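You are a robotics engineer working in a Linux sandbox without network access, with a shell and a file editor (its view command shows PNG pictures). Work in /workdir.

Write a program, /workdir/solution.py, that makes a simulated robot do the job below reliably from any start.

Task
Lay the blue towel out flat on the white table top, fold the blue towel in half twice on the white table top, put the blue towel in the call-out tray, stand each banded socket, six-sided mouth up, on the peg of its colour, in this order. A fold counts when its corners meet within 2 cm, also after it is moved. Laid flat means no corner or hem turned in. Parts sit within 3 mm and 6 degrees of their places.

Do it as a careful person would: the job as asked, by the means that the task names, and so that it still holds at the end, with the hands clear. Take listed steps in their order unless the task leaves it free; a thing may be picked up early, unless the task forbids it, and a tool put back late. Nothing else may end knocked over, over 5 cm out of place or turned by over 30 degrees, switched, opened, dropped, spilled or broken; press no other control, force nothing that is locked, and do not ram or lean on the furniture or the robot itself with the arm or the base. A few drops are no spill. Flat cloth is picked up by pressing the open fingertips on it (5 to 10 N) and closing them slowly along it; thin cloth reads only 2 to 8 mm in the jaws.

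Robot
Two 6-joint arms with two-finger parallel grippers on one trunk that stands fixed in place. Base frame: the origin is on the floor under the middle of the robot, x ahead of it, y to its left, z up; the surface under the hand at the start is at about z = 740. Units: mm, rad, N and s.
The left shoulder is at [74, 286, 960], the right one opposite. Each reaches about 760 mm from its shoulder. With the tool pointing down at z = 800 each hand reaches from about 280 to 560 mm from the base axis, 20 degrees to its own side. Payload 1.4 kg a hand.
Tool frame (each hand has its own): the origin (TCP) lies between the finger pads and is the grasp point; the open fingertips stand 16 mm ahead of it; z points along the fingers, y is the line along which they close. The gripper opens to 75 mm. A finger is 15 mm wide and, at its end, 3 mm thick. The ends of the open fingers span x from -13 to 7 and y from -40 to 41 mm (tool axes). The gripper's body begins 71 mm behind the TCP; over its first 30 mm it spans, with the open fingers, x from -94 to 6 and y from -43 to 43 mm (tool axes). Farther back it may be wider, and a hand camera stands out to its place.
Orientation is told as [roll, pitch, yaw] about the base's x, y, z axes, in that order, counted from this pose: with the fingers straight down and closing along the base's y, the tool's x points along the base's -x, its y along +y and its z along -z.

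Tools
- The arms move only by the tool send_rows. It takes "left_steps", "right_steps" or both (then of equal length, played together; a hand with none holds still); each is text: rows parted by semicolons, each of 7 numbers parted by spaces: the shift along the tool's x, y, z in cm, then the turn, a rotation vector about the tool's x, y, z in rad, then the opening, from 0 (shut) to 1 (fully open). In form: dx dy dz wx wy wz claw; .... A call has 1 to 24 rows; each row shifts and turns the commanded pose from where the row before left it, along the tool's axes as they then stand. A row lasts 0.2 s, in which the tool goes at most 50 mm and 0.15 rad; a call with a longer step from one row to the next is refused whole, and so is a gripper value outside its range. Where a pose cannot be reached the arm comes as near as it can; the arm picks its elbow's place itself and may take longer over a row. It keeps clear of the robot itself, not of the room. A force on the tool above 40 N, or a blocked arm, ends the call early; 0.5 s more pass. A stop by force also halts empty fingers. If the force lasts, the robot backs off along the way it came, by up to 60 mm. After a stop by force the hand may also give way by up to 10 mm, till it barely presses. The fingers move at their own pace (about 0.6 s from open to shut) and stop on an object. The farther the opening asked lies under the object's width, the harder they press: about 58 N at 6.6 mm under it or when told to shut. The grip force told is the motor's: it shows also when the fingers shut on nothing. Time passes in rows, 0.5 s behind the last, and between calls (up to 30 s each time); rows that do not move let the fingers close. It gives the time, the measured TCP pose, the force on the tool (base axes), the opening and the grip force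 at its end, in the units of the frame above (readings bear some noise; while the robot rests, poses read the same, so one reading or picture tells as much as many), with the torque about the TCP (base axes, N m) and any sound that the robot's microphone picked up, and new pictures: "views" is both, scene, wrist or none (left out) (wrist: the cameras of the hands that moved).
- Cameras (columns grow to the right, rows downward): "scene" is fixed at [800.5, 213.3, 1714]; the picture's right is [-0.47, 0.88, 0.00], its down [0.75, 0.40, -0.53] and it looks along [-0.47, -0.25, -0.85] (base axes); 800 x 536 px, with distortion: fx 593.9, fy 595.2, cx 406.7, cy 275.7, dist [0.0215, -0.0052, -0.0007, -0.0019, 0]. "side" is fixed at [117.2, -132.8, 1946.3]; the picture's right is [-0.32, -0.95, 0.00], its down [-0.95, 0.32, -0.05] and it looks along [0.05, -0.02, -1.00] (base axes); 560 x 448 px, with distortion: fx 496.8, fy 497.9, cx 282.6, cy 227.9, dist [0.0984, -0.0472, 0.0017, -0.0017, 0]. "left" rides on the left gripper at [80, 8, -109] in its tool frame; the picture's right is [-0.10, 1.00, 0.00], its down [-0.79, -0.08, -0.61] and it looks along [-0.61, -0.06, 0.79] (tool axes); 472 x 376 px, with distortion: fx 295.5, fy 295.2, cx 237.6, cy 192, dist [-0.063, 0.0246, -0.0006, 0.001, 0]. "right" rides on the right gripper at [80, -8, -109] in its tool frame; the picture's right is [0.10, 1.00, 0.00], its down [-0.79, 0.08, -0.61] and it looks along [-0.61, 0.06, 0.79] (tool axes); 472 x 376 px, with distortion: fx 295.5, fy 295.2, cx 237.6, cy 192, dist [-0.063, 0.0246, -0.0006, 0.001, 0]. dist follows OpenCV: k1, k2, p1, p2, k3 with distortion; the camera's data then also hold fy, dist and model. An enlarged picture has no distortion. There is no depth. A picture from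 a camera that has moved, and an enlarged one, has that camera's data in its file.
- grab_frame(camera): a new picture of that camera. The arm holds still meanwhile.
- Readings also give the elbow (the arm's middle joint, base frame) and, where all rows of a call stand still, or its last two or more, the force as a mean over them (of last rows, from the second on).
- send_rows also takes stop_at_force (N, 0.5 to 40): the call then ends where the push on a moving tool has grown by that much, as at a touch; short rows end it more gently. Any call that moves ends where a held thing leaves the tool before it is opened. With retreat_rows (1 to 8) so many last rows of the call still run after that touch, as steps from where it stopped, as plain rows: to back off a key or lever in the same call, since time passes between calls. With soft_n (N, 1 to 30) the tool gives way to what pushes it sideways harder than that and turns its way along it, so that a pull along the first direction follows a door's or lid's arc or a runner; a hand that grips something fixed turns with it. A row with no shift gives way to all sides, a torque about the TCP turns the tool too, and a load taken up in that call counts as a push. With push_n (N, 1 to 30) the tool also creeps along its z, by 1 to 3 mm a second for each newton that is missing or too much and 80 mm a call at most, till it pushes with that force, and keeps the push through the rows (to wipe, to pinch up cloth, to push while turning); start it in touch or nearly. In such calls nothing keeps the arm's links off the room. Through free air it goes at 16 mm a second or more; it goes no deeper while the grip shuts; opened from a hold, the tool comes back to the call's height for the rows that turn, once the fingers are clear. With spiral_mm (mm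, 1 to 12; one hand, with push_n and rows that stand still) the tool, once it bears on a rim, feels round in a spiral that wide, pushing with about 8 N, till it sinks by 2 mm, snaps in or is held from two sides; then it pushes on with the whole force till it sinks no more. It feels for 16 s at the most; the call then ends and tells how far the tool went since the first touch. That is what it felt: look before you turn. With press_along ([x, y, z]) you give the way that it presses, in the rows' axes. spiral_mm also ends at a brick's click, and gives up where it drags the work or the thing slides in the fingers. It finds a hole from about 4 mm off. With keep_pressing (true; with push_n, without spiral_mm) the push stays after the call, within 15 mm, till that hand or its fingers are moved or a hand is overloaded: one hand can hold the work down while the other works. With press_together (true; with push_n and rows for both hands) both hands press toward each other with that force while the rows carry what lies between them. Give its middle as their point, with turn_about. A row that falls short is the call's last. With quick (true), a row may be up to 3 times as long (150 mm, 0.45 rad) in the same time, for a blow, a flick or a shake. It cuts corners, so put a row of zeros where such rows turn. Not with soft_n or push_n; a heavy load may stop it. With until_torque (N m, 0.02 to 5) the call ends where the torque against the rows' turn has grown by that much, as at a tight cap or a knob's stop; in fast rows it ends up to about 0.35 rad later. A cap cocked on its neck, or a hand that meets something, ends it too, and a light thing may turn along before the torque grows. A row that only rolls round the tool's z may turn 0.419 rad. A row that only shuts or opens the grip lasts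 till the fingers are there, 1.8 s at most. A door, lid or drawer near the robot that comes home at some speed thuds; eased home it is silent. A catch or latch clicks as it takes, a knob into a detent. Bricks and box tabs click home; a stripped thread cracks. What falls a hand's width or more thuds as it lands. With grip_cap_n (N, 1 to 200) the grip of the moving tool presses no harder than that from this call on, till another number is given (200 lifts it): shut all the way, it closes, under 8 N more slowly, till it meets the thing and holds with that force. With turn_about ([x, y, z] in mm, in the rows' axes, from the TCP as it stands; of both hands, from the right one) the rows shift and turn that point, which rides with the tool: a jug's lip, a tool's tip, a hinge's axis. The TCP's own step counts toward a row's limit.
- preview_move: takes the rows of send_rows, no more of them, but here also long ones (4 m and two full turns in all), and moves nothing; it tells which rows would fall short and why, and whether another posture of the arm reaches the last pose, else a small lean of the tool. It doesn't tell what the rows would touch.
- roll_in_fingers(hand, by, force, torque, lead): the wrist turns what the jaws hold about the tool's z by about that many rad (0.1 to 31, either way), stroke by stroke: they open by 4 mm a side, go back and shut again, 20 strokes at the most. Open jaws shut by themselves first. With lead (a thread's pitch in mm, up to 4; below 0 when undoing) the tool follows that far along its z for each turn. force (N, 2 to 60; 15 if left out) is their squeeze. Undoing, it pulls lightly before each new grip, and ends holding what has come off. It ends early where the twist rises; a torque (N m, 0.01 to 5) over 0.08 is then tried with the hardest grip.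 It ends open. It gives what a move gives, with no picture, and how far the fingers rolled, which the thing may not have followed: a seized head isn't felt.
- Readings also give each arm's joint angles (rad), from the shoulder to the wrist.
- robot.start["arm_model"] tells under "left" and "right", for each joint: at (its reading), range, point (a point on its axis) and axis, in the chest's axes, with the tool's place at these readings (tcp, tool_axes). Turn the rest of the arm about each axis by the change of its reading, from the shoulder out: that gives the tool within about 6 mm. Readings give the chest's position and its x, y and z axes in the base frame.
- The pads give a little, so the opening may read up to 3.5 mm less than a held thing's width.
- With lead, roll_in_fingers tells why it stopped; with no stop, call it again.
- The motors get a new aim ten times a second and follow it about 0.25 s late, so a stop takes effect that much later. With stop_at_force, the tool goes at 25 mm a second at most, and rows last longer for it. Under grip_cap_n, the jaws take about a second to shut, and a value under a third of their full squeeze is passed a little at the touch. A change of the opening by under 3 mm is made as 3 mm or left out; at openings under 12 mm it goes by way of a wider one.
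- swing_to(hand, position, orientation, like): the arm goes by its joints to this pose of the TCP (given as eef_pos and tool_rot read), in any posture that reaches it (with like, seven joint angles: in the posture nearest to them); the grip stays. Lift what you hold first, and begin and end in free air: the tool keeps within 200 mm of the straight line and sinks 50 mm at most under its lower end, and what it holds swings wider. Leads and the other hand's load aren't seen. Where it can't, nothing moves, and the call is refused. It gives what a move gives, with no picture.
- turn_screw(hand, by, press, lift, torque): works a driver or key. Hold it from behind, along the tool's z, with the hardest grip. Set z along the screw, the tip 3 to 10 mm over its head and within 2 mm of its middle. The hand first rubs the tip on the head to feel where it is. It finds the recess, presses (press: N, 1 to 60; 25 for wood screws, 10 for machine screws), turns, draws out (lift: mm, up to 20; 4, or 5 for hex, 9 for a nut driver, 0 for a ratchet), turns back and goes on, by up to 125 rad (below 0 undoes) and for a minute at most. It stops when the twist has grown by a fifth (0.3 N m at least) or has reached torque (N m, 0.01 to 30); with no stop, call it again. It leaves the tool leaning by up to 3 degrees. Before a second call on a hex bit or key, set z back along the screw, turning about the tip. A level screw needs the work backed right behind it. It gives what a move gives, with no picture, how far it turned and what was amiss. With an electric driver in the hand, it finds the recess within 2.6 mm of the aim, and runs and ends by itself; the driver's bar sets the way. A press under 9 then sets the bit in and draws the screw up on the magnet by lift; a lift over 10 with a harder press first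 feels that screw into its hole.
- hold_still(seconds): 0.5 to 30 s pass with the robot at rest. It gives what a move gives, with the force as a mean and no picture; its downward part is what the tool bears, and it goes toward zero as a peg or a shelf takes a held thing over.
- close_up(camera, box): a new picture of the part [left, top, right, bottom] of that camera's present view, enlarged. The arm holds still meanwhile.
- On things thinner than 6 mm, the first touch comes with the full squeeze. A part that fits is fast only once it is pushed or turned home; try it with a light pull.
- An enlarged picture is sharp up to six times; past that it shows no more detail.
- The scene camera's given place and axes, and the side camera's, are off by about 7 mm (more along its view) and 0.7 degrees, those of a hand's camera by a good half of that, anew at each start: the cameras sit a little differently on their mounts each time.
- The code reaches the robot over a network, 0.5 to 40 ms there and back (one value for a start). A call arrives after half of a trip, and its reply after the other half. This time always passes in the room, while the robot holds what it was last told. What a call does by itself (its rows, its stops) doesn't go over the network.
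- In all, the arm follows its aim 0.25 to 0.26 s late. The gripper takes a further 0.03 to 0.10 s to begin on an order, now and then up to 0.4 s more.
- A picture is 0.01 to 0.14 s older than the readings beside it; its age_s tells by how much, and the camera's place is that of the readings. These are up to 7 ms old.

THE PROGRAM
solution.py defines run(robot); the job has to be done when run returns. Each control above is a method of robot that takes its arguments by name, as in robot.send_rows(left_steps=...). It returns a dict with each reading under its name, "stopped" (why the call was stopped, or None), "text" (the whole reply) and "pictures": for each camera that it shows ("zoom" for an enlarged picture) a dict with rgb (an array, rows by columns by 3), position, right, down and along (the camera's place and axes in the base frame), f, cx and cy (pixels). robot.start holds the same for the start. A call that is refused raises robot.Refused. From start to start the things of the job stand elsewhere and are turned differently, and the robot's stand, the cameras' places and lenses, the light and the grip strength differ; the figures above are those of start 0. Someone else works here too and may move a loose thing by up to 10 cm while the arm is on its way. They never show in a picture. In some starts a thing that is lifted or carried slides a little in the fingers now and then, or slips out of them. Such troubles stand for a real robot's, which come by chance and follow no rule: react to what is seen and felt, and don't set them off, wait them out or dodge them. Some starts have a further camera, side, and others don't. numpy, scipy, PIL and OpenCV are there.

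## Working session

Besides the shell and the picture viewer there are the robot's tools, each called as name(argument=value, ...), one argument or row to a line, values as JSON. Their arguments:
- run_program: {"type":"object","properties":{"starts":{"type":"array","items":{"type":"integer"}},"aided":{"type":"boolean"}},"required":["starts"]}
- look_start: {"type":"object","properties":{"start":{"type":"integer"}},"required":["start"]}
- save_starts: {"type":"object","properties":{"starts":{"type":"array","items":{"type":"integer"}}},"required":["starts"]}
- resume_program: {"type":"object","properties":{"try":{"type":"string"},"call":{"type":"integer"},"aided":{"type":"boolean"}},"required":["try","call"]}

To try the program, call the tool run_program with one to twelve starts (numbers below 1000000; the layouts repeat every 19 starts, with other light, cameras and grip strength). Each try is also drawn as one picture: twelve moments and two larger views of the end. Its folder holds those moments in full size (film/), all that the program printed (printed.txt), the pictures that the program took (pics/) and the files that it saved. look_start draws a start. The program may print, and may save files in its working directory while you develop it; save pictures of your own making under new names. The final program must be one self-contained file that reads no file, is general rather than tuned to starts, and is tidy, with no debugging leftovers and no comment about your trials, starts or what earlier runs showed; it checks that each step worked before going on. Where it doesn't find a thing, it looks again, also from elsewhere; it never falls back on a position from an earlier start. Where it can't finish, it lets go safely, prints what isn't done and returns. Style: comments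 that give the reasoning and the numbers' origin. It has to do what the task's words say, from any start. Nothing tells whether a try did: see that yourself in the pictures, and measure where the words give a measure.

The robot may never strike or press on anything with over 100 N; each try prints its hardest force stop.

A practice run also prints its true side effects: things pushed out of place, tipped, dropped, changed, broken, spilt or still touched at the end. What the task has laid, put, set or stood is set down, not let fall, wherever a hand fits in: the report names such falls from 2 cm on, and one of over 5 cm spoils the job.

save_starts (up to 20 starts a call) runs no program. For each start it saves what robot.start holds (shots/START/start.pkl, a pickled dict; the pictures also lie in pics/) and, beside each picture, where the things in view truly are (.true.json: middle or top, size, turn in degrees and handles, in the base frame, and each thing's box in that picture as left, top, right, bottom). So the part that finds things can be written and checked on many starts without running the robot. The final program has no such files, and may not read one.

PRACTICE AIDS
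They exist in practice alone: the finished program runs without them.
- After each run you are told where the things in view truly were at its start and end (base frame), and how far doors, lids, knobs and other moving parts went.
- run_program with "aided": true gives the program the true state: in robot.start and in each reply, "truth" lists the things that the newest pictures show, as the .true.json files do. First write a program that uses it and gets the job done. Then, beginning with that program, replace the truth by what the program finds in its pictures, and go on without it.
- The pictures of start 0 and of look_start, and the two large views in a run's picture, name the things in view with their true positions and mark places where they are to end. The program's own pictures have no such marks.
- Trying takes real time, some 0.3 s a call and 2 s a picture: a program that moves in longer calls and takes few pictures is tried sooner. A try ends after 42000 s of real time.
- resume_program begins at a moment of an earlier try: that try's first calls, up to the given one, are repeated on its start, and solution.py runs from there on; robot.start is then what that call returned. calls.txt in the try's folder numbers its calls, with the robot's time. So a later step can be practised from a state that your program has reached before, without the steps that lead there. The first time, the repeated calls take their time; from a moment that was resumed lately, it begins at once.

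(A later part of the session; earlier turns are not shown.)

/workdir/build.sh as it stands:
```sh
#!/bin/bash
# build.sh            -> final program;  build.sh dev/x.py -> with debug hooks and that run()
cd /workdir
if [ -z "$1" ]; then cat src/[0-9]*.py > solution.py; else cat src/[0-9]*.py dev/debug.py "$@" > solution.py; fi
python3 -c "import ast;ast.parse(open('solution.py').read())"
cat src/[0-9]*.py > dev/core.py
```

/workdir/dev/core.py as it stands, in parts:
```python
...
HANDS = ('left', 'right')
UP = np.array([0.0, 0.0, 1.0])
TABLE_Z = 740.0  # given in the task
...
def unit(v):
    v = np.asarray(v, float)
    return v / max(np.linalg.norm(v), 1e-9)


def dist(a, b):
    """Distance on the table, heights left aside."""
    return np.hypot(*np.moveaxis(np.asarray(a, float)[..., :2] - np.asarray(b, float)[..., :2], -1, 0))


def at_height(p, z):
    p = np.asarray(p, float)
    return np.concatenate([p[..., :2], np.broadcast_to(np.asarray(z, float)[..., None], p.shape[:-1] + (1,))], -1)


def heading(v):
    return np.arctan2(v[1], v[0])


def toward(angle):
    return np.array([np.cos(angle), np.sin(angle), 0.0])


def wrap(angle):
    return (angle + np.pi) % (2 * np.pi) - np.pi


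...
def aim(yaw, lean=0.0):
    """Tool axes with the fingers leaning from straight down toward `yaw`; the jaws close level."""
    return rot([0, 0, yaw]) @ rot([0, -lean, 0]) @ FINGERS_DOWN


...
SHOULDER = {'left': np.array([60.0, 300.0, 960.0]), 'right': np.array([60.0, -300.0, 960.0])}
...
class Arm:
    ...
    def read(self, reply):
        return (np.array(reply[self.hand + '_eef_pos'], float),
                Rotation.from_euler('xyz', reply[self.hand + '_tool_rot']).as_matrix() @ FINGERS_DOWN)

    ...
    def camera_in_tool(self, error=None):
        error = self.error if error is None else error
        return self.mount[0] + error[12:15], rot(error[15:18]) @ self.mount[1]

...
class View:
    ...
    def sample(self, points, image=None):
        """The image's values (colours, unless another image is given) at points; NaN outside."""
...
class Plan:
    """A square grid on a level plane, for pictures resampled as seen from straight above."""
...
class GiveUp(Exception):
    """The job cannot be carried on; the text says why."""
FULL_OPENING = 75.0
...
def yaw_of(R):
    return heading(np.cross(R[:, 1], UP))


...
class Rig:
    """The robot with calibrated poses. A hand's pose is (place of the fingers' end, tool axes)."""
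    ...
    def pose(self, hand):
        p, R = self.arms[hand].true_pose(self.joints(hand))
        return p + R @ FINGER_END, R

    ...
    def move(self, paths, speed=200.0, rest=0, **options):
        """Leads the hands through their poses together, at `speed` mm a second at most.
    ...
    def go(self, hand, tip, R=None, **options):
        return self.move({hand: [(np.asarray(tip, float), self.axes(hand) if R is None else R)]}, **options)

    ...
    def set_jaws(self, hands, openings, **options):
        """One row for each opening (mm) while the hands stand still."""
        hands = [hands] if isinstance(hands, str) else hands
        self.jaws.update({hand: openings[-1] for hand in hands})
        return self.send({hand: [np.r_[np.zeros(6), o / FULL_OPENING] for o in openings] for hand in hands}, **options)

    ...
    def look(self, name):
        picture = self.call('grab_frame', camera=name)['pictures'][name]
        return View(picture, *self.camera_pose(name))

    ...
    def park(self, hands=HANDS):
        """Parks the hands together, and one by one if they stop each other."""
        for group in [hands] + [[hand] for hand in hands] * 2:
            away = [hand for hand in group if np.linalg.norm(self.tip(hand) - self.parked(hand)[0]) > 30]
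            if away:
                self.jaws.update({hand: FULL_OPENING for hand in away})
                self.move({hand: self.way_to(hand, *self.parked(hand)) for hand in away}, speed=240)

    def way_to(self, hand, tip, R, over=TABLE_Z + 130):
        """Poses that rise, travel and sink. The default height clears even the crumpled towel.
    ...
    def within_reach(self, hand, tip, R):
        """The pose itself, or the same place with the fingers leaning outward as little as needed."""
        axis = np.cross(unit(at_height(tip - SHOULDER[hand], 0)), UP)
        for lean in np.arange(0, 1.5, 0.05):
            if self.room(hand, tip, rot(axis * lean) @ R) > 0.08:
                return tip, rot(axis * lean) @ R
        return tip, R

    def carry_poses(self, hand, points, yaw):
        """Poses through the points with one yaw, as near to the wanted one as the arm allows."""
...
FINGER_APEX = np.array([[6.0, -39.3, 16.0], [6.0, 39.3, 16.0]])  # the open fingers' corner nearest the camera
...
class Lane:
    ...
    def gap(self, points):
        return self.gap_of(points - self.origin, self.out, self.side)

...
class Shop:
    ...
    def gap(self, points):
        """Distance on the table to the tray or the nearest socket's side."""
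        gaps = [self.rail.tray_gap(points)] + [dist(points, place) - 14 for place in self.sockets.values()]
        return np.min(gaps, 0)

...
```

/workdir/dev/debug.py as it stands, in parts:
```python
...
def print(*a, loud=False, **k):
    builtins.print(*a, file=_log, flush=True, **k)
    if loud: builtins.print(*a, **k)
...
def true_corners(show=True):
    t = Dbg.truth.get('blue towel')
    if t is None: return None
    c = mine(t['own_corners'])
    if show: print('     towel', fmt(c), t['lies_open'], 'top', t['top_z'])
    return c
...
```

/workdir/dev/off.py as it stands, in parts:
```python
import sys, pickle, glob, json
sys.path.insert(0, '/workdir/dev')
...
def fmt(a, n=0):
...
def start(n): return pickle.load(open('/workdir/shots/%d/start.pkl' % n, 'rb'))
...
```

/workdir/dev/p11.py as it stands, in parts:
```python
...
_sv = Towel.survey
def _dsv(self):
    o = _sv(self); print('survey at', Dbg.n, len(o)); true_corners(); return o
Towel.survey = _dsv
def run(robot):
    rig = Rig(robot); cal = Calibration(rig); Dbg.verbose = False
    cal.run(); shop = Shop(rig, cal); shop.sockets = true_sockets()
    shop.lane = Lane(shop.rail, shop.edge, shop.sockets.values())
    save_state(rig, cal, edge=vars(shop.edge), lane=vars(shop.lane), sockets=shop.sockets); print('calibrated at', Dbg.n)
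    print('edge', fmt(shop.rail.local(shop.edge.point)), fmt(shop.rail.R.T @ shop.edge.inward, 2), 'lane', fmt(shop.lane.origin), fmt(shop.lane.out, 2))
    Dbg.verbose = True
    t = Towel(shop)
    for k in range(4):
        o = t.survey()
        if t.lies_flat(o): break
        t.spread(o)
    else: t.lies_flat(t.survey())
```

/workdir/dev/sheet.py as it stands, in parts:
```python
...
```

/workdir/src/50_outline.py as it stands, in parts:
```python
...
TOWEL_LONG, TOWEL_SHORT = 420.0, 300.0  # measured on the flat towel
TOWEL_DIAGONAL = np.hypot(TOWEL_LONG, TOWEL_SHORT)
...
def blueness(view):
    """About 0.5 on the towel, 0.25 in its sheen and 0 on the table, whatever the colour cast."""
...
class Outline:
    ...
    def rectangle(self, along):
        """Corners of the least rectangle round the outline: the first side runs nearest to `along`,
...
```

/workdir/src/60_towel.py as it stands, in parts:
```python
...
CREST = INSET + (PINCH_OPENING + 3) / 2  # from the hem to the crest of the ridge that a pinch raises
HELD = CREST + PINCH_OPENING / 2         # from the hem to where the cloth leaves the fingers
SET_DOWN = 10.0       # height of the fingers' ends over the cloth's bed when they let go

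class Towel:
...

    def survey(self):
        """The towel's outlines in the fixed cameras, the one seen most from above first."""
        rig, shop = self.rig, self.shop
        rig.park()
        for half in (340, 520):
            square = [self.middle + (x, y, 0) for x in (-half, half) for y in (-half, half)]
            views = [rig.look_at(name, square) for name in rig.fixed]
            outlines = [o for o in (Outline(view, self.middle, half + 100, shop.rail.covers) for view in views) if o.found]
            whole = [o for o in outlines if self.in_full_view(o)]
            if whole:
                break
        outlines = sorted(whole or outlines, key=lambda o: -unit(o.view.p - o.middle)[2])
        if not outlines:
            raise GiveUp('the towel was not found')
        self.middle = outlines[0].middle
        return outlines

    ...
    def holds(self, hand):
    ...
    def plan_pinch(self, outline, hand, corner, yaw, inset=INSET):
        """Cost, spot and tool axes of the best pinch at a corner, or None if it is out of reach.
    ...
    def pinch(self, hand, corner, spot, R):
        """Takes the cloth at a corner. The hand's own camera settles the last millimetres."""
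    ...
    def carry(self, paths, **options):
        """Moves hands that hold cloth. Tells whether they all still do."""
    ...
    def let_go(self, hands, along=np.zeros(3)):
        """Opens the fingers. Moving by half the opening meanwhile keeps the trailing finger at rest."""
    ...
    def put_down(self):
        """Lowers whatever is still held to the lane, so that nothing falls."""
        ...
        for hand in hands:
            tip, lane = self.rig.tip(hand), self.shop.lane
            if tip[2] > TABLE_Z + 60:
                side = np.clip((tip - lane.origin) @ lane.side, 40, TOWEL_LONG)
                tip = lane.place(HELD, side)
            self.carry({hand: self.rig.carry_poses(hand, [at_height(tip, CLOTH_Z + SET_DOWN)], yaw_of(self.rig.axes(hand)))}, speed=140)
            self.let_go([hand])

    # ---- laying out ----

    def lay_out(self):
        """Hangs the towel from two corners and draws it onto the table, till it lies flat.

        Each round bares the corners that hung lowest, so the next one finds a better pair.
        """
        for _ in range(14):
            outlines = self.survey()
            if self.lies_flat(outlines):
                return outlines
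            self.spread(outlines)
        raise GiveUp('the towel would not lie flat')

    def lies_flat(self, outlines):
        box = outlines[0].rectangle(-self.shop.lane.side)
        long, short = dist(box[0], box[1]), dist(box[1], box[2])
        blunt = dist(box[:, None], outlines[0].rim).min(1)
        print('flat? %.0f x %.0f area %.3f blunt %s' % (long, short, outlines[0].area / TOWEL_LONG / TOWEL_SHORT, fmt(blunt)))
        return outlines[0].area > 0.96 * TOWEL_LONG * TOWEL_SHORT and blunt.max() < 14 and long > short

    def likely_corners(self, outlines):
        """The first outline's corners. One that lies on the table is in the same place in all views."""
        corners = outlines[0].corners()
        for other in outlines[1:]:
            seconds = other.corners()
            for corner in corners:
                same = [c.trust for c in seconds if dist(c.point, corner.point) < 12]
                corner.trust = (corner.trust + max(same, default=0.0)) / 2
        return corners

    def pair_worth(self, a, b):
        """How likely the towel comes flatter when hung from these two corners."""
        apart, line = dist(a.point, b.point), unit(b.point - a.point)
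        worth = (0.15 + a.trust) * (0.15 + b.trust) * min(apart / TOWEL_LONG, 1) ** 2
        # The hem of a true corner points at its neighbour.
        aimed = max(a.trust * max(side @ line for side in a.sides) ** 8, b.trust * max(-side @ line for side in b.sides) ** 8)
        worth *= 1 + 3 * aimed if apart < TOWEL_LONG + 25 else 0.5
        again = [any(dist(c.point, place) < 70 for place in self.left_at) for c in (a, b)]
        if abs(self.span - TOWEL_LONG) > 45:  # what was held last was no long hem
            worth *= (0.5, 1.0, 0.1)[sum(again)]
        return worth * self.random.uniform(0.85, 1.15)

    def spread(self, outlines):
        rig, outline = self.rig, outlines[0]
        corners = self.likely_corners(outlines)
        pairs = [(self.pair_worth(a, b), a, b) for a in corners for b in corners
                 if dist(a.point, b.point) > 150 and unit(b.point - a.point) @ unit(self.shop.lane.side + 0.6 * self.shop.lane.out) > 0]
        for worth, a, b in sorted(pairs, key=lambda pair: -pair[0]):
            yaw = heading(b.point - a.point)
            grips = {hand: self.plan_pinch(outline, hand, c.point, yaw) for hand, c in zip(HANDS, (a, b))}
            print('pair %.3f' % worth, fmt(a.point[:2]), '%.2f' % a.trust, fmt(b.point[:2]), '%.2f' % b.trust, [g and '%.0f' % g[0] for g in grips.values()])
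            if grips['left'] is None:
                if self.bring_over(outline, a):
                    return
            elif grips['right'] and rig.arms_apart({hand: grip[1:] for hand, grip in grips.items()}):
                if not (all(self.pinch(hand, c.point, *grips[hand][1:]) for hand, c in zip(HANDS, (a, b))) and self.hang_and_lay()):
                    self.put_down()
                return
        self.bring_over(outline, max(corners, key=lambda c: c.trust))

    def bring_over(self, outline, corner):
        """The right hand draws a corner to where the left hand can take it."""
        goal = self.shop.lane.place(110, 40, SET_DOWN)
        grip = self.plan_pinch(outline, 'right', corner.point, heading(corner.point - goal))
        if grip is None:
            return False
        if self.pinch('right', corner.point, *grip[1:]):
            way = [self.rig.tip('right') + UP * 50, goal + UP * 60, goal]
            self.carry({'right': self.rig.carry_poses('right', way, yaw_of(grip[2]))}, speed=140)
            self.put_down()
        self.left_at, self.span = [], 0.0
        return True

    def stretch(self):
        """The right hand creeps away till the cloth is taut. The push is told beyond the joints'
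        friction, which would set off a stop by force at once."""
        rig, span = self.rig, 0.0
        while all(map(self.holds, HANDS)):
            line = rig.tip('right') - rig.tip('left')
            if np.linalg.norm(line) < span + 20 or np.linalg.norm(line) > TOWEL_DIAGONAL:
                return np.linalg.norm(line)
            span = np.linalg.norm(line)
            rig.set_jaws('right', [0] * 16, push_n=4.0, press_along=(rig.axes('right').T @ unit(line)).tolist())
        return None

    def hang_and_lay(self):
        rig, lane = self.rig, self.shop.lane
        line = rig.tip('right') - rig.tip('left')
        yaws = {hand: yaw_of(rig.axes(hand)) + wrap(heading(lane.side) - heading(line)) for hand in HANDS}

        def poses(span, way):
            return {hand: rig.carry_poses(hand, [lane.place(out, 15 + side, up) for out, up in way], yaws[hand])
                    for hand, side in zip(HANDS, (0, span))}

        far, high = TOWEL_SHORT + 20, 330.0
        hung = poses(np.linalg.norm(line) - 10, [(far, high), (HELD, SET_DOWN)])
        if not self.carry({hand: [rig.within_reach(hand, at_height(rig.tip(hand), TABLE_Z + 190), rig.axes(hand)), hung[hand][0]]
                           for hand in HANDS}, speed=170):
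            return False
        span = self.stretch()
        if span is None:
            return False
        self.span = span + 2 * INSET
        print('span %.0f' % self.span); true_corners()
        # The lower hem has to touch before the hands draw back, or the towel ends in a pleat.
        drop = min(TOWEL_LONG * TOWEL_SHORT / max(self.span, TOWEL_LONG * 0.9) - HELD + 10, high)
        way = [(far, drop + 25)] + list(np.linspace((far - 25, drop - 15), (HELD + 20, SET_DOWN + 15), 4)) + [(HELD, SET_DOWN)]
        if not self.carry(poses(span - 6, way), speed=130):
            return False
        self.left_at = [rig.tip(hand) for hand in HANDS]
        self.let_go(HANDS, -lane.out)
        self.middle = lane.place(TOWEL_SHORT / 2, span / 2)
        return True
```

```bash
cd /workdir && python3 - <<'E'
s=open('src/60_towel.py').read()
i=s.index("    # ---- laying out ----")
s=s[:i]+'''    # ---- laying out ----

    def lay_out(self):
        """Gets two neighbouring corners into the hands and draws the towel onto the table by them."""
        for _ in range(8):
            outlines = self.survey()
            if self.lies_flat(outlines):
                return outlines
            if not (self.take_any_corner(outlines) and self.take_lowest_corner() and self.take_neighbour() and self.lay(outward=True)):
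                self.put_down()
        raise GiveUp('the towel would not lie flat')

    def lies_flat(self, outlines):
        box = outlines[0].rectangle(-self.shop.lane.side)
        long, short = dist(box[0], box[1]), dist(box[1], box[2])
        blunt = dist(box[:, None], outlines[0].rim).min(1)
        print('flat? %.0f x %.0f area %.3f blunt %s' % (long, short, outlines[0].area / TOWEL_LONG / TOWEL_SHORT, fmt(blunt)))
        return outlines[0].area > 0.96 * TOWEL_LONG * TOWEL_SHORT and blunt.max() < 14 and long > short

    def likely_corners(self, outlines):
        """The first outline's corners. One that lies on the table is in the same place in all views."""
        corners = outlines[0].corners()
        for other in outlines[1:]:
            seconds = other.corners()
            for corner in corners:
                same = [c.trust for c in seconds if dist(c.point, corner.point) < 12]
                corner.trust = (corner.trust + max(same, default=0.0)) / 2
        return corners

    def take_any_corner(self, outlines):
        """The right hand pinches what looks most like a corner; the nearer it is, the longer the towel hangs."""
        outline, choices = outlines[0], []
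        for corner in self.likely_corners(outlines):
            grip = self.plan_pinch(outline, 'right', corner.point, heading(corner.point - outline.middle) + np.pi / 2)
            if grip:
                worth = corner.trust + dist(corner.point, outline.middle) / 300 - grip[0] / 200 + self.random.uniform(0, 0.2)
                choices.append((worth, corner.point, *grip[1:]))
        return bool(choices) and self.pinch('right', *max(choices, key=lambda choice: choice[0])[1:])

    def hanging_place(self):
        """A spot over the lane that is far enough from both shoulders for level fingers."""
        lane = self.shop.lane
        spots = np.array([lane.place(out, side) for out in range(100, 300, 20) for side in range(0, 400, 20)])
        cost = (np.abs(dist(spots, SHOULDER['left']) - 590) + 2 * np.maximum(350 - dist(spots, SHOULDER['right']), 0)
                + np.maximum(150 - self.shop.gap(spots), 0))
        return spots[cost.argmin()]

    def take_lowest_corner(self):
        """Wherever the towel hangs from, its lowest point is a corner. The left hand takes that in the air."""
        rig, place = self.rig, self.hanging_place()
        yaw = heading(place - SHOULDER['right'])
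        if not self.carry({'right': [rig.within_reach('right', at_height(rig.tip('right'), TABLE_Z + 200), rig.axes('right')),
                                     (at_height(place, 1200), aim(yaw, 1.1)), (at_height(place, HANG_Z), aim(yaw, 1.7))]}, speed=200):
            return False
        yaw = heading(place - SHOULDER['left'])
        for _ in range(3):
            rig.jaws['left'] = FULL_OPENING
            views = []
            for turn in (-0.45, 0.35):
                rig.move({'left': rig.way_to('left', at_height(place - 170 * toward(yaw + turn), 1020), aim(yaw + turn, 1.5))}, speed=240, rest=3)
                views.append(rig.look('left'))
            lowest = lowest_point(views, rig.pose('right')[0], rig.arms['left'])
            if lowest is None or not self.holds('right'):
                return False
            R = aim(yaw, 1.5)
            rig.move({'left': [(lowest - 130 * R[:, 2], R), (lowest - 70 * R[:, 2], R)]}, speed=200, rest=2)
            views.append(rig.look('left'))
            lowest = lowest_point(views, rig.pose('right')[0], rig.arms['left'])
            if lowest is None:
                return False
            print('lowest', fmt(lowest)); true_corners()
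            rig.go('left', lowest + BITE * UP + 22 * R[:, 2], R, speed=100, rest=1)
            rig.set_jaws('left', [50, 25, 0, 0, 0])
            if self.holds('left'):
                self.span = np.linalg.norm(rig.tip('right') - rig.tip('left'))
                return True
            rig.jaws['left'] = FULL_OPENING
            rig.shift('left', -130 * R[:, 2])
        return False

    def take_neighbour(self):
        """Laid down from a stretched diagonal, the towel shows its other corners as two single tips."""
        rig, lane = self.rig, self.shop.lane
        for _ in range(3):
            if not self.lay(outward=False, keep=['left']):
                return False
            rig.park(['right'])
            outlines = self.survey(park=False)
            held = rig.tip('left')
            corners = [c for c in outlines[0].corners() if dist(c.point, held) > 200]
            for c in corners: print('  corner', fmt(c.point), '%.2f' % c.trust, 'dist %.0f' % dist(c.point, held), 'aim %.2f' % max(side @ unit(at_height(held - c.point, 0)) for side in c.sides))
            neighbours = [c for c in corners if abs(dist(c.point, held) - (TOWEL_LONG - BITE)) < 30 and c.trust > 0.25
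                          and max(side @ unit(at_height(held - c.point, 0)) for side in c.sides) > 0.95]
            corner = max(neighbours, key=lambda c: c.trust) if neighbours else max(corners, key=lambda c: dist(c.point, held))
            grip = self.plan_pinch(outlines[0], 'right', corner.point, heading(corner.point - held))
            if not (grip and self.pinch('right', corner.point, *grip[1:])):
                return False
            self.span = dist(rig.tip('right'), held)
            if neighbours:
                return True
        return False

    def lay(self, outward, keep=()):
        """Hangs the towel between the hands and draws it onto the lane."""
        rig, lane = self.rig, self.shop.lane
        line = rig.tip('right') - rig.tip('left')
        yaws = {'left': heading(lane.side), 'right': yaw_of(rig.axes('right')) + wrap(heading(lane.side) - heading(line)) if outward else -0.6}

        def poses(span, way):
            return {hand: rig.carry_poses(hand, [lane.place(out + shift, 15 + side, up) for out, up in way], yaws[hand])
                    for hand, side, shift in zip(HANDS, (0, span), (0, -CREST if outward else 0))}

        drop = TOWEL_SHORT if outward else 245.0
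        first, last = (10.0, TOWEL_SHORT + 20) if outward else (TOWEL_SHORT + 10, 30.0)
        way = np.sign(last - first)
        high = drop + 45
        hung = poses(self.span - 10, [(first, high)])
        if not self.carry({hand: ([rig.within_reach(hand, at_height(rig.tip(hand), TABLE_Z + 190), rig.axes(hand))] if rig.tip(hand)[2] < TABLE_Z + 100 else []) + hung[hand]
                           for hand in HANDS}, speed=170):
            return False
        span = self.stretch()
        if span is None:
            return False
        print('span %.0f (%.0f)' % (span, self.span)); rig.look('scene'); true_corners()
        # The lower hem has to touch before the hands draw on, or the towel ends in a pleat.
        path = [(first, drop)] + list(np.linspace((first + 25 * way, drop - 40), (last - 20 * way, SET_DOWN + 15), 4)) + [(last, SET_DOWN)]
        if not self.carry(poses(span - 6, path), speed=130):
            return False
        self.let_go([hand for hand in HANDS if hand not in keep], way * lane.out)
        self.middle = lane.place(TOWEL_SHORT / 2, span / 2)
        return True

    def stretch(self):
        """The right hand creeps away till the cloth is taut. The push is told beyond the joints'
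        friction, which would set off a stop by force at once."""
        rig, span = self.rig, 0.0
        while all(map(self.holds, HANDS)):
            line = rig.tip('right') - rig.tip('left')
            if np.linalg.norm(line) < span + 12 or np.linalg.norm(line) > TOWEL_DIAGONAL:
                return np.linalg.norm(line)
            span = np.linalg.norm(line)
            rig.set_jaws('right', [0] * 12, push_n=4.0, press_along=(rig.axes('right').T @ unit(line)).tolist())
        return None
'''
s=s.replace('''    def survey(self):
        """The towel's outlines in the fixed cameras, the one seen most from above first."""
        rig, shop = self.rig, self.shop
        rig.park()
''','''    def survey(self, park=True):
        """The towel's outlines in the fixed cameras, the one seen most from above first."""
        rig, shop = self.rig, self.shop
        if park:
            rig.park()
''').replace("            if whole:\n                break","            if whole or not park:\n                break")
s=s.replace('''SET_DOWN = 10.0 ''','''BITE = 18.0           # how far over its tip a hanging corner is taken
HANG_Z = 1480.0       # from here the longest hang ends at shoulder height, where level fingers reach freely
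SET_DOWN = 10.0 ''')
open('src/60_towel.py','w').write(s)
s=open('src/50_outline.py').read()
s+='''

def lowest_point(views, held, arm):
    """The lowest point of the cloth that hangs from `held`, carved from a hand camera's views, or None."""
    cell = 3.0
    level = Plan(at_height(held, 0), 135, cell).points()
    points = level + np.arange(held[2] - 545, held[2] - 150, cell)[:, None, None, None] * UP
    place, axes = arm.camera_in_tool()
    cloth, seen = np.ones(points.shape[:-1], bool), 0
    for view in views:
        blue = view.sample(points, cv2.dilate(np.float32(blueness(view) > 0.13), np.ones((3, 3), np.uint8)))
        # Where the sight lines pass the fingers' face that is turned to the camera.
        sight = (points - view.p) @ view.R @ axes.T
        _, y, z = np.moveaxis(place + sight * ((FINGER_APEX[0, 0] - place[0]) / np.minimum(sight[..., :1], -1e-3)), -1, 0)
        clear = np.isfinite(blue) & ((z > 24) | ((np.abs(y) < 32) & (z > -30)))
        cloth &= ~clear | (blue > 0.5)
        seen = seen + clear
    parts, count = ndimage.label(cloth & (seen >= 2), np.ones((3, 3, 3)))
    if not count:
        return None
    towel = points[parts == 1 + np.bincount(parts.ravel())[1:].argmax()]
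    bottom = towel[:, 2].min()
    tip = towel[towel[:, 2] < bottom + 1].mean(0)
    return at_height(towel[(towel[:, 2] < bottom + 20) & (dist(towel, tip) < 25)].mean(0), bottom + cell)
'''
open('src/50_outline.py','w').write(s)
s=open('dev/p11.py').read()
s=s.replace("def _dsv(self):\n    o = _sv(self)","def _dsv(self, **k):\n    o = _sv(self, **k)")
s=s[:s.index("    for k in range(4)")]+'''    for k in range(1):
        o = t.survey()
        ok = t.take_any_corner(o); print('any', ok)
        ok = ok and t.take_lowest_corner(); print('lowest', ok)
        ok = ok and t.take_neighbour(); print('neighbour', ok)
        ok = ok and t.lay(outward=True); print('lay', ok)
        if not ok: t.put_down()
    t.lies_flat(t.survey())
'''
open('dev/p12.py','w').write(s)
E
./build.sh dev/p12.py; cd dev; python3 - <<'E'
from off import *
import time
V=views('009_start7')
class Rb: start=start(7)
rig=Rig(Rb())
t=time.time();print(lowest_point([V[60],V[62],V[64]],np.array([349,-297,1258.]),rig.arms['left']),time.time()-t)
E
```

```text
[ 462.3 -423.9  752. ] 0.46875882148742676
```

run_program(
  starts=[0,2,3,4,5,11,14,17],
  aided=true,
)

```text
start 0: the program ran to its end; ended at 191 s after 93 calls; force stops 0; side effects: none; picture: runs/016_start0/film.png
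truly, at the start (base frame, mm): blue towel middle [450.0, -269.0, 765.0], its own corners [[493.0, -145.0, 741.0], [457.0, -258.0, 741.0], [417.0, -411.0, 742.0], [390.0, -253.0, 741.0]], 21% lying open; white table top top [500.0, -470.0, 740.0], turned 90.0 degrees; call-out tray top [479.0, 80.0, 744.0], turned -90.0 degrees; red banded socket middle [203.0, -159.0, 755.0], turned -57.0 degrees; blue banded socket middle [264.0, 17.0, 755.0], turned 99.0 degrees; green banded socket middle [253.0, -31.0, 755.0], turned -4.0 degrees; yellow banded socket middle [247.0, -96.0, 755.0], turned -84.0 degrees; purple banded socket middle [213.0, 262.0, 755.0], turned 42.0 degrees; orange banded socket middle [261.0, 158.0, 755.0], turned -83.0 degrees; white banded socket middle [242.0, 60.0, 755.0], turned -63.0 degrees; black banded socket middle [262.0, 109.0, 755.0], turned 71.0 degrees; pink banded socket middle [190.0, 132.0, 755.0], turned -86.0 degrees; call-out tray middle [445.0, 80.0, 754.0], turned -90.0 degrees; guide plate middle [276.0, 425.0, 748.0], turned -90.0 degrees
truly, at the end (base frame, mm): blue towel middle [486.0, -376.0, 747.0], its own corners [[510.0, -109.0, 742.0], [392.0, -363.0, 751.0], [366.0, -580.0, 758.0], [540.0, -484.0, 741.0]], 41% lying open; white table top top [500.0, -470.0, 740.0], turned 90.0 degrees; call-out tray top [479.0, 80.0, 744.0], turned -90.0 degrees; red banded socket middle [203.0, -159.0, 755.0], turned -57.0 degrees; blue banded socket middle [264.0, 17.0, 755.0], turned 99.0 degrees; green banded socket middle [253.0, -31.0, 755.0], turned -4.0 degrees; yellow banded socket middle [247.0, -96.0, 755.0], turned -84.0 degrees; purple banded socket middle [213.0, 262.0, 755.0], turned 42.0 degrees; orange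 banded socket middle [261.0, 158.0, 755.0], turned -83.0 degrees; white banded socket middle [242.0, 60.0, 755.0], turned -63.0 degrees; black banded socket middle [262.0, 109.0, 755.0], turned 71.0 degrees; pink banded socket middle [190.0, 132.0, 755.0], turned -86.0 degrees; spring retainer middle [225.0, 627.0, 744.0], turned -90.0 degrees; rocker arm middle [254.0, 555.0, 745.0], turned -90.0 degrees; rocker arm middle [254.0, 503.0, 745.0], turned -90.0 degrees; cover nut middle [290.0, 638.0, 745.0], turned -90.0 degrees

start 2: the program ran to its end; ended at 144 s after 78 calls; force stops 0; side effects: none; picture: runs/016_start2/film.png
truly, at the start (base frame, mm): blue towel middle [380.0, 92.0, 767.0], its own corners [[462.0, 195.0, 753.0], [400.0, 82.0, 741.0], [299.0, -4.0, 742.0], [324.0, 102.0, 741.0]], 16% lying open; white table top top [500.0, -170.0, 740.0], turned 90.0 degrees; call-out tray top [479.0, 380.0, 744.0], turned -90.0 degrees; red banded socket middle [196.0, 151.0, 755.0], turned 7.0 degrees; blue banded socket middle [246.0, 448.0, 755.0], turned 126.0 degrees; green banded socket middle [198.0, 424.0, 755.0], turned -66.0 degrees; yellow banded socket middle [247.0, 384.0, 755.0], turned -179.0 degrees; purple banded socket middle [266.0, 524.0, 755.0], turned -11.0 degrees; orange banded socket middle [204.0, 477.0, 755.0], turned -163.0 degrees; white banded socket middle [264.0, 282.0, 755.0], turned -129.0 degrees; black banded socket middle [192.0, 309.0, 755.0], turned 75.0 degrees; pink banded socket middle [246.0, 113.0, 755.0], turned -145.0 degrees; call-out tray middle [445.0, 380.0, 754.0], turned -90.0 degrees
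truly, at the end (base frame, mm): blue towel middle [296.0, -123.0, 760.0], its own corners [[282.0, -140.0, 741.0], [411.0, -105.0, 774.0], [273.0, -183.0, 753.0], [225.0, -174.0, 744.0]], 18% lying open; white table top top [500.0, -170.0, 740.0], turned 90.0 degrees; call-out tray top [479.0, 380.0, 744.0], turned -90.0 degrees; red banded socket middle [196.0, 151.0, 755.0], turned 7.0 degrees; blue banded socket middle [246.0, 448.0, 755.0], turned 126.0 degrees; green banded socket middle [198.0, 424.0, 755.0], turned -66.0 degrees; yellow banded socket middle [247.0, 384.0, 755.0], turned -179.0 degrees; purple banded socket middle [266.0, 524.0, 755.0], turned -11.0 degrees; orange banded socket middle [204.0, 477.0, 755.0], turned -163.0 degrees; white banded socket middle [264.0, 282.0, 755.0], turned -129.0 degrees; black banded socket middle [192.0, 309.0, 755.0], turned 75.0 degrees; pink banded socket middle [246.0, 113.0, 755.0], turned -145.0 degrees; folded orange t-shirt middle [371.0, -739.0, 769.0], turned -89.0 degrees; folded orange t-shirt middle [388.0, -734.0, 749.0], turned -91.0 degrees

start 3: the program ran to its end; ended at 195 s after 99 calls; force stops 1, the hardest at 60 N; side effects: none; picture: runs/016_start3/film.png
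truly, at the start (base frame, mm): blue towel middle [349.0, -270.0, 767.0], its own corners [[464.0, -217.0, 744.0], [346.0, -264.0, 741.0], [215.0, -301.0, 746.0], [365.0, -208.0, 744.0]], 19% lying open; white table top top [304.0, -474.0, 740.0], turned 45.0 degrees; call-out tray top [678.0, -70.0, 744.0], turned -135.0 degrees; red banded socket middle [345.0, 3.0, 755.0], turned -80.0 degrees; blue banded socket middle [443.0, -1.0, 755.0], turned 161.0 degrees; green banded socket middle [470.0, 32.0, 755.0], turned 156.0 degrees; yellow banded socket middle [523.0, 68.0, 755.0], turned 75.0 degrees; purple banded socket middle [385.0, 51.0, 755.0], turned 124.0 degrees; orange banded socket middle [580.0, 205.0, 755.0], turned -145.0 degrees; white banded socket middle [621.0, 240.0, 755.0], turned -111.0 degrees; black banded socket middle [549.0, 114.0, 755.0], turned -153.0 degrees; pink banded socket middle [533.0, 174.0, 755.0], turned -161.0 degrees
truly, at the end (base frame, mm): blue towel middle [402.0, -426.0, 744.0], its own corners [[227.0, -611.0, 741.0], [501.0, -607.0, 762.0], [517.0, -216.0, 741.0], [435.0, -422.0, 743.0]], 72% lying open; white table top top [304.0, -474.0, 740.0], turned 45.0 degrees; call-out tray top [678.0, -70.0, 744.0], turned -135.0 degrees; red banded socket middle [345.0, 3.0, 755.0], turned -80.0 degrees; blue banded socket middle [443.0, -1.0, 755.0], turned 161.0 degrees; green banded socket middle [470.0, 32.0, 755.0], turned 156.0 degrees; yellow banded socket middle [523.0, 68.0, 755.0], turned 75.0 degrees; purple banded socket middle [385.0, 51.0, 755.0], turned 124.0 degrees; orange banded socket middle [580.0, 205.0, 755.0], turned -145.0 degrees; white banded socket middle [621.0, 240.0, 755.0], turned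 -111.0 degrees; black banded socket middle [549.0, 114.0, 755.0], turned -153.0 degrees; pink banded socket middle [533.0, 174.0, 755.0], turned -161.0 degrees; folded orange t-shirt middle [-190.0, -785.0, 769.0], turned -134.0 degrees; folded orange t-shirt middle [-174.0, -793.0, 749.0], turned -136.0 degrees

start 4: the program ran to its end; ended at 222 s after 116 calls; force stops 0; side effects: none; picture: runs/016_start4/film.png
truly, at the start (base frame, mm): blue towel middle [380.0, 97.0, 768.0], its own corners [[454.0, 202.0, 741.0], [396.0, 142.0, 741.0], [325.0, -29.0, 741.0], [334.0, 147.0, 741.0]], 18% lying open; white table top top [500.0, -170.0, 740.0], turned 90.0 degrees; call-out tray top [479.0, 380.0, 744.0], turned -90.0 degrees; red banded socket middle [276.0, 334.0, 755.0], turned 119.0 degrees; blue banded socket middle [195.0, 447.0, 755.0], turned -139.0 degrees; green banded socket middle [250.0, 545.0, 755.0], turned 67.0 degrees; yellow banded socket middle [189.0, 522.0, 755.0], turned -25.0 degrees; purple banded socket middle [280.0, 279.0, 755.0], turned -138.0 degrees; orange banded socket middle [253.0, 83.0, 755.0], turned 83.0 degrees; white banded socket middle [270.0, 443.0, 755.0], turned 101.0 degrees; black banded socket middle [212.0, 318.0, 755.0], turned -84.0 degrees; pink banded socket middle [200.0, 257.0, 755.0], turned -56.0 degrees; call-out tray middle [445.0, 380.0, 754.0], turned -90.0 degrees; guide plate middle [276.0, 725.0, 748.0], turned -90.0 degrees
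truly, at the end (base frame, mm): blue towel middle [270.0, -242.0, 745.0], its own corners [[186.0, 13.0, 741.0], [410.0, -151.0, 741.0], [278.0, -488.0, 741.0], [356.0, -325.0, 741.0]], 54% lying open; white table top top [500.0, -170.0, 740.0], turned 90.0 degrees; call-out tray top [479.0, 380.0, 744.0], turned -90.0 degrees; red banded socket middle [276.0, 334.0, 755.0], turned 119.0 degrees; blue banded socket middle [195.0, 447.0, 755.0], turned -139.0 degrees; green banded socket middle [250.0, 545.0, 755.0], turned 67.0 degrees; yellow banded socket middle [189.0, 522.0, 755.0], turned -25.0 degrees; purple banded socket middle [280.0, 279.0, 755.0], turned -138.0 degrees; orange banded socket middle [253.0, 83.0, 755.0], turned 83.0 degrees; white banded socket middle [270.0, 443.0, 755.0], turned 101.0 degrees; black banded socket middle [212.0, 318.0, 755.0], turned -84.0 degrees; pink banded socket middle [200.0, 257.0, 755.0], turned -56.0 degrees; guide plate middle [276.0, 725.0, 748.0], turned -90.0 degrees; folded orange t-shirt middle [371.0, -739.0, 769.0], turned -89.0 degrees; folded orange t-shirt middle [388.0, -734.0, 749.0], turned -91.0 degrees

start 5: the program ran to its end; ended at 166 s after 83 calls; force stops 0; side effects: none; picture: runs/016_start5/film.png
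truly, at the start (base frame, mm): blue towel middle [336.0, -342.0, 767.0], its own corners [[467.0, -307.0, 747.0], [353.0, -331.0, 741.0], [210.0, -360.0, 741.0], [279.0, -274.0, 741.0]], 17% lying open; white table top top [304.0, -545.0, 740.0], turned 45.0 degrees; call-out tray top [678.0, -141.0, 744.0], turned -135.0 degrees; red banded socket middle [553.0, 61.0, 755.0], turned -154.0 degrees; blue banded socket middle [471.0, -11.0, 755.0], turned -113.0 degrees; green banded socket middle [590.0, 155.0, 755.0], turned 116.0 degrees; yellow banded socket middle [518.0, 34.0, 755.0], turned -24.0 degrees; purple banded socket middle [450.0, 35.0, 755.0], turned 6.0 degrees; orange banded socket middle [547.0, 113.0, 755.0], turned 176.0 degrees; white banded socket middle [410.0, -40.0, 755.0], turned 108.0 degrees; black banded socket middle [384.0, -80.0, 755.0], turned -65.0 degrees; pink banded socket middle [602.0, 74.0, 755.0], turned -143.0 degrees; call-out tray middle [654.0, -117.0, 754.0], turned -135.0 degrees
truly, at the end (base frame, mm): blue towel middle [335.0, -294.0, 761.0], its own corners [[237.0, -336.0, 741.0], [425.0, -264.0, 743.0], [400.0, -258.0, 741.0], [315.0, -260.0, 746.0]], 20% lying open; white table top top [304.0, -545.0, 740.0], turned 45.0 degrees; call-out tray top [678.0, -141.0, 744.0], turned -135.0 degrees; red banded socket middle [553.0, 61.0, 755.0], turned -154.0 degrees; blue banded socket middle [471.0, -11.0, 755.0], turned -113.0 degrees; green banded socket middle [590.0, 155.0, 755.0], turned 116.0 degrees; yellow banded socket middle [518.0, 34.0, 755.0], turned -24.0 degrees; purple banded socket middle [450.0, 35.0, 755.0], turned 6.0 degrees; orange banded socket middle [547.0, 113.0, 755.0], turned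 176.0 degrees; white banded socket middle [410.0, -40.0, 755.0], turned 108.0 degrees; black banded socket middle [384.0, -80.0, 755.0], turned -65.0 degrees; pink banded socket middle [602.0, 74.0, 755.0], turned -143.0 degrees; folded orange t-shirt middle [-190.0, -855.0, 769.0], turned -134.0 degrees; folded orange t-shirt middle [-174.0, -864.0, 749.0], turned -136.0 degrees

start 11: the program ran to its end; ended at 247 s after 129 calls; force stops 0; side effects: none; picture: runs/016_start11/film.png
truly, at the start (base frame, mm): blue towel middle [380.0, 81.0, 762.0], its own corners [[442.0, 212.0, 750.0], [391.0, 98.0, 741.0], [326.0, -54.0, 742.0], [319.0, 144.0, 741.0]], 26% lying open; white table top top [500.0, -170.0, 740.0], turned 90.0 degrees; call-out tray top [479.0, 380.0, 744.0], turned -90.0 degrees; red banded socket middle [186.0, 226.0, 755.0], turned 98.0 degrees; blue banded socket middle [188.0, 301.0, 755.0], turned -37.0 degrees; green banded socket middle [267.0, 415.0, 755.0], turned -116.0 degrees; yellow banded socket middle [253.0, 507.0, 755.0], turned -16.0 degrees; purple banded socket middle [233.0, 207.0, 755.0], turned -58.0 degrees; orange banded socket middle [184.0, 567.0, 755.0], turned -99.0 degrees; white banded socket middle [208.0, 497.0, 755.0], turned -42.0 degrees; black banded socket middle [271.0, 333.0, 755.0], turned -57.0 degrees; pink banded socket middle [261.0, 458.0, 755.0], turned -102.0 degrees; call-out tray middle [445.0, 380.0, 754.0], turned -90.0 degrees
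truly, at the end (base frame, mm): blue towel middle [270.0, -116.0, 745.0], its own corners [[227.0, 150.0, 741.0], [386.0, -4.0, 741.0], [194.0, -374.0, 744.0], [373.0, -211.0, 741.0]], 54% lying open; white table top top [500.0, -170.0, 740.0], turned 90.0 degrees; call-out tray top [479.0, 380.0, 744.0], turned -90.0 degrees; red banded socket middle [186.0, 226.0, 755.0], turned 98.0 degrees; blue banded socket middle [188.0, 301.0, 755.0], turned -37.0 degrees; green banded socket middle [267.0, 415.0, 755.0], turned -116.0 degrees; yellow banded socket middle [253.0, 507.0, 755.0], turned -16.0 degrees; purple banded socket middle [233.0, 207.0, 755.0], turned -58.0 degrees; orange banded socket middle [184.0, 567.0, 755.0], turned -99.0 degrees; white banded socket middle [208.0, 497.0, 755.0], turned -42.0 degrees; black banded socket middle [271.0, 333.0, 755.0], turned -57.0 degrees; pink banded socket middle [261.0, 458.0, 755.0], turned -102.0 degrees; guide plate middle [276.0, 725.0, 748.0], turned -90.0 degrees; folded orange t-shirt middle [371.0, -739.0, 769.0], turned -89.0 degrees; folded orange t-shirt middle [388.0, -734.0, 749.0], turned -91.0 degrees

start 14: the program ran to its end; ended at 163 s after 80 calls; force stops 0; side effects: none; picture: runs/016_start14/film.png
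truly, at the start (base frame, mm): blue towel middle [379.0, 70.0, 763.0], its own corners [[417.0, 207.0, 741.0], [406.0, 109.0, 741.0], [339.0, -52.0, 744.0], [296.0, 69.0, 741.0]], 22% lying open; white table top top [500.0, -170.0, 740.0], turned 90.0 degrees; call-out tray top [479.0, 380.0, 744.0], turned -90.0 degrees; red banded socket middle [282.0, 381.0, 755.0], turned -83.0 degrees; blue banded socket middle [236.0, 185.0, 755.0], turned 115.0 degrees; green banded socket middle [286.0, 451.0, 755.0], turned 117.0 degrees; yellow banded socket middle [260.0, 523.0, 755.0], turned -179.0 degrees; purple banded socket middle [221.0, 355.0, 755.0], turned 144.0 degrees; orange banded socket middle [205.0, 489.0, 755.0], turned 65.0 degrees; white banded socket middle [279.0, 252.0, 755.0], turned 84.0 degrees; black banded socket middle [271.0, 333.0, 755.0], turned -120.0 degrees; pink banded socket middle [202.0, 409.0, 755.0], turned -42.0 degrees; call-out tray middle [445.0, 380.0, 754.0], turned -90.0 degrees
truly, at the end (base frame, mm): blue towel middle [463.0, -129.0, 749.0], its own corners [[527.0, 129.0, 741.0], [363.0, -45.0, 753.0], [366.0, -314.0, 800.0], [509.0, -248.0, 741.0]], 38% lying open; white table top top [500.0, -170.0, 740.0], turned 90.0 degrees; call-out tray top [479.0, 380.0, 744.0], turned -90.0 degrees; red banded socket middle [282.0, 381.0, 755.0], turned -83.0 degrees; blue banded socket middle [236.0, 185.0, 755.0], turned 115.0 degrees; green banded socket middle [286.0, 451.0, 755.0], turned 117.0 degrees; yellow banded socket middle [260.0, 523.0, 755.0], turned -179.0 degrees; purple banded socket middle [221.0, 355.0, 755.0], turned 144.0 degrees; orange banded socket middle [205.0, 489.0, 755.0], turned 65.0 degrees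; white banded socket middle [279.0, 252.0, 755.0], turned 84.0 degrees; black banded socket middle [271.0, 333.0, 755.0], turned -120.0 degrees; pink banded socket middle [202.0, 409.0, 755.0], turned -42.0 degrees; guide plate middle [276.0, 725.0, 748.0], turned -90.0 degrees; rocker arm middle [254.0, 803.0, 745.0], turned -90.0 degrees; folded orange t-shirt middle [371.0, -739.0, 769.0], turned -89.0 degrees; rocker arm middle [254.0, 855.0, 745.0], turned -90.0 degrees

start 17: the program ran to its end; ended at 162 s after 78 calls; force stops 0; side effects: none; picture: runs/016_start17/film.png
truly, at the start (base frame, mm): blue towel middle [382.0, -293.0, 764.0], its own corners [[462.0, -197.0, 751.0], [392.0, -272.0, 741.0], [321.0, -413.0, 741.0], [302.0, -257.0, 741.0]], 20% lying open; white table top top [500.0, -470.0, 740.0], turned 90.0 degrees; call-out tray top [479.0, 80.0, 744.0], turned -90.0 degrees; red banded socket middle [253.0, 41.0, 755.0], turned -97.0 degrees; blue banded socket middle [278.0, -74.0, 755.0], turned 67.0 degrees; green banded socket middle [230.0, 132.0, 755.0], turned 171.0 degrees; yellow banded socket middle [274.0, -8.0, 755.0], turned 77.0 degrees; purple banded socket middle [225.0, -157.0, 755.0], turned 81.0 degrees; orange banded socket middle [199.0, 216.0, 755.0], turned -63.0 degrees; white banded socket middle [270.0, 86.0, 755.0], turned -98.0 degrees; black banded socket middle [190.0, 113.0, 755.0], turned -104.0 degrees; pink banded socket middle [250.0, 256.0, 755.0], turned -133.0 degrees; call-out tray middle [445.0, 80.0, 754.0], turned -90.0 degrees
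truly, at the end (base frame, mm): blue towel middle [416.0, -333.0, 745.0], its own corners [[337.0, -124.0, 741.0], [507.0, -113.0, 741.0], [505.0, -529.0, 741.0], [276.0, -548.0, 741.0]], 79% lying open; white table top top [500.0, -470.0, 740.0], turned 90.0 degrees; call-out tray top [479.0, 80.0, 744.0], turned -90.0 degrees; red banded socket middle [253.0, 41.0, 755.0], turned -97.0 degrees; blue banded socket middle [278.0, -74.0, 755.0], turned 67.0 degrees; green banded socket middle [230.0, 132.0, 755.0], turned 171.0 degrees; yellow banded socket middle [274.0, -8.0, 755.0], turned 77.0 degrees; purple banded socket middle [225.0, -157.0, 755.0], turned 81.0 degrees; orange banded socket middle [199.0, 216.0, 755.0], turned -63.0 degrees; white banded socket middle [270.0, 86.0, 755.0], turned -98.0 degrees; black banded socket middle [190.0, 113.0, 755.0], turned -104.0 degrees; pink banded socket middle [250.0, 256.0, 755.0], turned -133.0 degrees; rocker arm middle [254.0, 555.0, 745.0], turned -90.0 degrees; rocker arm middle [254.0, 503.0, 745.0], turned -90.0 degrees; cover nut middle [290.0, 638.0, 745.0], turned -90.0 degrees; guide plate middle [276.0, 425.0, 748.0], turned -90.0 degrees
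```

```bash
cd /workdir/dev; python3 sheet.py 016_start{0,3,4,11,14,17}; for s in 0 2 3 4 5 11 14 17; do echo "== $s"; grep -E "span|towel|stopped|lowest|corner|any|neighbour|^lay" ../runs/016_start$s/log.txt | grep -v "left the tool" | tail -n +2 | cut -c1-150 | grep -vE "corner .* 0\.[01]. dist"; done
```

```text
== 0
any True
lowest [404,-177,1000]
     towel [[412,-175,1002],[485,-176,1076],[413,-232,1334],[424,-238,1212]] 0.09 top 1431.0
lowest True
span 399 (399)
     towel [[495,-113,1030],[515,-261,821],[518,-543,986],[546,-440,856]] 0.13 top 1075.0
     towel [[229,-154,765],[457,-280,741],[296,-539,742],[372,-457,741]] 0.51 top 787.0
span 386 (382)
     towel [[496,-112,1037],[510,-275,842],[579,-523,974],[548,-441,864]] 0.15 top 1081.0
     towel [[229,-153,762],[437,-311,741],[343,-561,748],[425,-498,746]] 0.54 top 785.0
  corner [425,-497,742] 0.59 dist 374 aim 0.99
neighbour True
span 380 (368)
     towel [[206,-163,1090],[216,-395,946],[184,-567,891],[244,-559,1065]] 0.14 top 1135.0
lay True
     towel [[510,-104,742],[393,-359,751],[367,-576,758],[541,-479,741]] 0.41 top 771.0
== 2
any True
lowest [406,-45,1047]
     towel [[430,-158,1075],[531,-143,1104],[459,-208,1365],[424,-157,1326]] 0.1 top 1423.0
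lowest [409,-46,1050]
     towel [[430,-158,1075],[531,-143,1104],[459,-209,1365],[424,-157,1326]] 0.1 top 1423.0
lowest [405,-45,1047]
     towel [[430,-158,1079],[531,-143,1108],[458,-209,1368],[423,-157,1329]] 0.1 top 1426.0
lowest False
neighbour False
lay False
     towel [[282,-138,741],[411,-104,774],[273,-181,753],[225,-172,744]] 0.18 top 801.0
== 3
any True
lowest [396,-216,1069]
     towel [[388,-197,1284],[486,-216,1169],[389,-233,1064],[400,-158,1162]] 0.11 top 1428.0
lowest True
span 334 (339)
     towel [[444,-438,951],[516,-463,752],[498,-173,1017],[558,-317,904]] 0.17 top 1069.0
     towel [[232,-430,741],[477,-518,743],[230,-172,749],[409,-349,741]] 0.47 top 787.0
  corner [193,-524,742] 0.79 dist 329 aim 0.95
  corner [477,-515,742] 0.65 dist 404 aim 0.93
span 391 (381)
     towel [[528,-592,796],[546,-583,1031],[496,-175,1014],[515,-415,997]] 0.17 top 1066.0
     towel [[470,-601,741],[273,-603,743],[229,-177,748],[252,-432,746]] 0.51 top 786.0
  corner [236,-614,742] 0.65 dist 412 aim 0.99
  corner [469,-596,742] 0.78 dist 462 aim 0.89
neighbour True
span 422 (405)
     towel [[179,-598,832],[181,-604,1106],[202,-196,1075],[225,-446,1103]] 0.17 top 1133.0
  #94 t185 r3 l [521,-195,796] F[-10,10,5] o48.1 g0 | r [467,-604,740] F[-1,0,0] o47.9 g0 stopped in row 3 (left hand): the arm was blocked (hand on s
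  #95 t187 r2 l [494,-162,746] F[6,-8,-3] o48.3 g0 | r [461,-601,746] F[-1,2,-1] o47.9 g0 stopped in row 2 (left hand): the force on the tool passed i
lay True
     towel [[220,-606,741],[494,-602,762],[509,-211,741],[428,-417,743]] 0.72 top 771.0
== 4
any True
lowest [450,-75,979]
     towel [[451,-75,988],[488,-207,1040],[494,-164,1363],[411,-157,1213]] 0.12 top 1410.0
lowest True
span 435 (409)
     towel [[510,20,1060],[531,-125,827],[547,-471,982],[499,-342,876]] 0.17 top 1082.0
     towel [[254,12,790],[470,-115,741],[244,-476,741],[301,-341,741]] 0.56 top 797.0
  corner [468,-113,742] 0.63 dist 244 aim 1.00
span 473 (428)
     towel [[508,16,1060],[541,-155,842],[566,-497,1066],[520,-355,889]] 0.19 top 1081.0
     towel [[253,14,786],[443,-138,741],[259,-498,750],[309,-346,741]] 0.51 top 793.0
  corner [441,-136,742] 0.62 dist 236 aim 1.00
span 448 (426)
     towel [[509,18,1063],[536,-168,856],[574,-492,1082],[509,-331,857]] 0.17 top 1089.0
     towel [[252,11,785],[425,-161,741],[284,-493,753],[371,-334,741]] 0.5 top 793.0
  corner [245,-493,742] 0.52 dist 489 aim 1.00
  corner [424,-159,742] 0.61 dist 235 aim 1.00
  corner [401,-354,742] 0.20 dist 382 aim 0.98
neighbour False
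lay False
     towel [[202,12,741],[426,-152,741],[294,-489,741],[372,-326,741]] 0.54 top 770.0
== 5
any True
lowest [409,-122,1054]
     towel [[449,-257,1321],[520,-219,1221],[460,-213,1067],[422,-236,1155]] 0.11 top 1443.0
lowest [403,-123,1054]
     towel [[449,-257,1321],[520,-219,1221],[460,-213,1067],[422,-236,1156]] 0.11 top 1443.0
lowest [404,-123,1054]
     towel [[449,-257,1321],[520,-219,1221],[460,-213,1067],[422,-236,1156]] 0.11 top 1443.0
lowest False
neighbour False
lay False
     towel [[235,-334,741],[423,-262,743],[398,-256,741],[313,-258,746]] 0.2 top 809.0
== 11
any True
lowest [551,-77,977]
     towel [[550,-87,974],[582,-88,1060],[528,-109,1345],[495,-79,1130]] 0.1 top 1356.0
lowest True
span 399 (335)
     towel [[502,140,1026],[514,9,936],[515,-292,1042],[468,-225,851]] 0.16 top 1100.0
     towel [[223,158,745],[362,36,741],[207,-295,752],[324,-192,741]] 0.43 top 809.0
span 416 (385)
     towel [[499,140,1023],[506,4,913],[532,-310,1040],[481,-236,848]] 0.18 top 1084.0
     towel [[226,159,745],[369,19,741],[221,-338,751],[337,-210,741]] 0.5 top 796.0
  corner [219,-337,742] 0.50 dist 469 aim 0.89
span 491 (428)
     towel [[499,139,1025],[524,-25,907],[524,-377,1077],[499,-254,859]] 0.21 top 1078.0
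     towel [[227,159,745],[387,1,741],[199,-372,757],[385,-204,741]] 0.54 top 791.0
  corner [385,1,742] 0.65 dist 203 aim 0.99
neighbour False
lay False
     towel [[227,153,741],[385,-2,741],[190,-370,744],[370,-209,741]] 0.54 top 776.0
== 14
any True
lowest [366,-139,965]
     towel [[354,-154,953],[453,-171,1013],[485,-131,1378],[467,-103,1214]] 0.11 top 1418.0
lowest True
span 456 (419)
     towel [[494,120,1043],[500,-52,863],[500,-384,989],[487,-266,884]] 0.14 top 1073.0
     towel [[226,143,765],[394,-24,741],[246,-367,741],[366,-256,742]] 0.55 top 780.0
  corner [365,-255,742] 0.70 dist 387 aim 1.00
  corner [245,-364,742] 0.23 dist 470 aim 0.96
neighbour True
span 371 (381)
     towel [[197,122,1089],[167,-71,934],[158,-328,923],[185,-240,1082]] 0.15 top 1123.0
lay True
     towel [[524,131,741],[361,-44,753],[366,-313,800],[508,-246,741]] 0.38 top 800.0
== 17
any True
lowest [468,-153,1000]
     towel [[418,-266,1066],[472,-162,1003],[388,-217,1222],[440,-234,1408]] 0.13 top 1448.0
lowest True
span 408 (407)
     towel [[500,-222,858],[505,-114,1029],[537,-473,838],[547,-534,1022]] 0.17 top 1075.0
     towel [[435,-221,741],[237,-135,757],[497,-463,745],[269,-526,741]] 0.56 top 785.0
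  corner [245,-544,742] 0.35 dist 385 aim 0.75
  corner [434,-219,742] 0.74 dist 211 aim 1.00
  corner [495,-460,742] 0.71 dist 400 aim 1.00
neighbour True
span 409 (394)
     towel [[253,-162,903],[210,-152,1077],[221,-585,1077],[213,-552,843]] 0.11 top 1126.0
lay True
     towel [[333,-120,741],[503,-108,741],[504,-524,741],[275,-545,741]] 0.79 top 780.0
```

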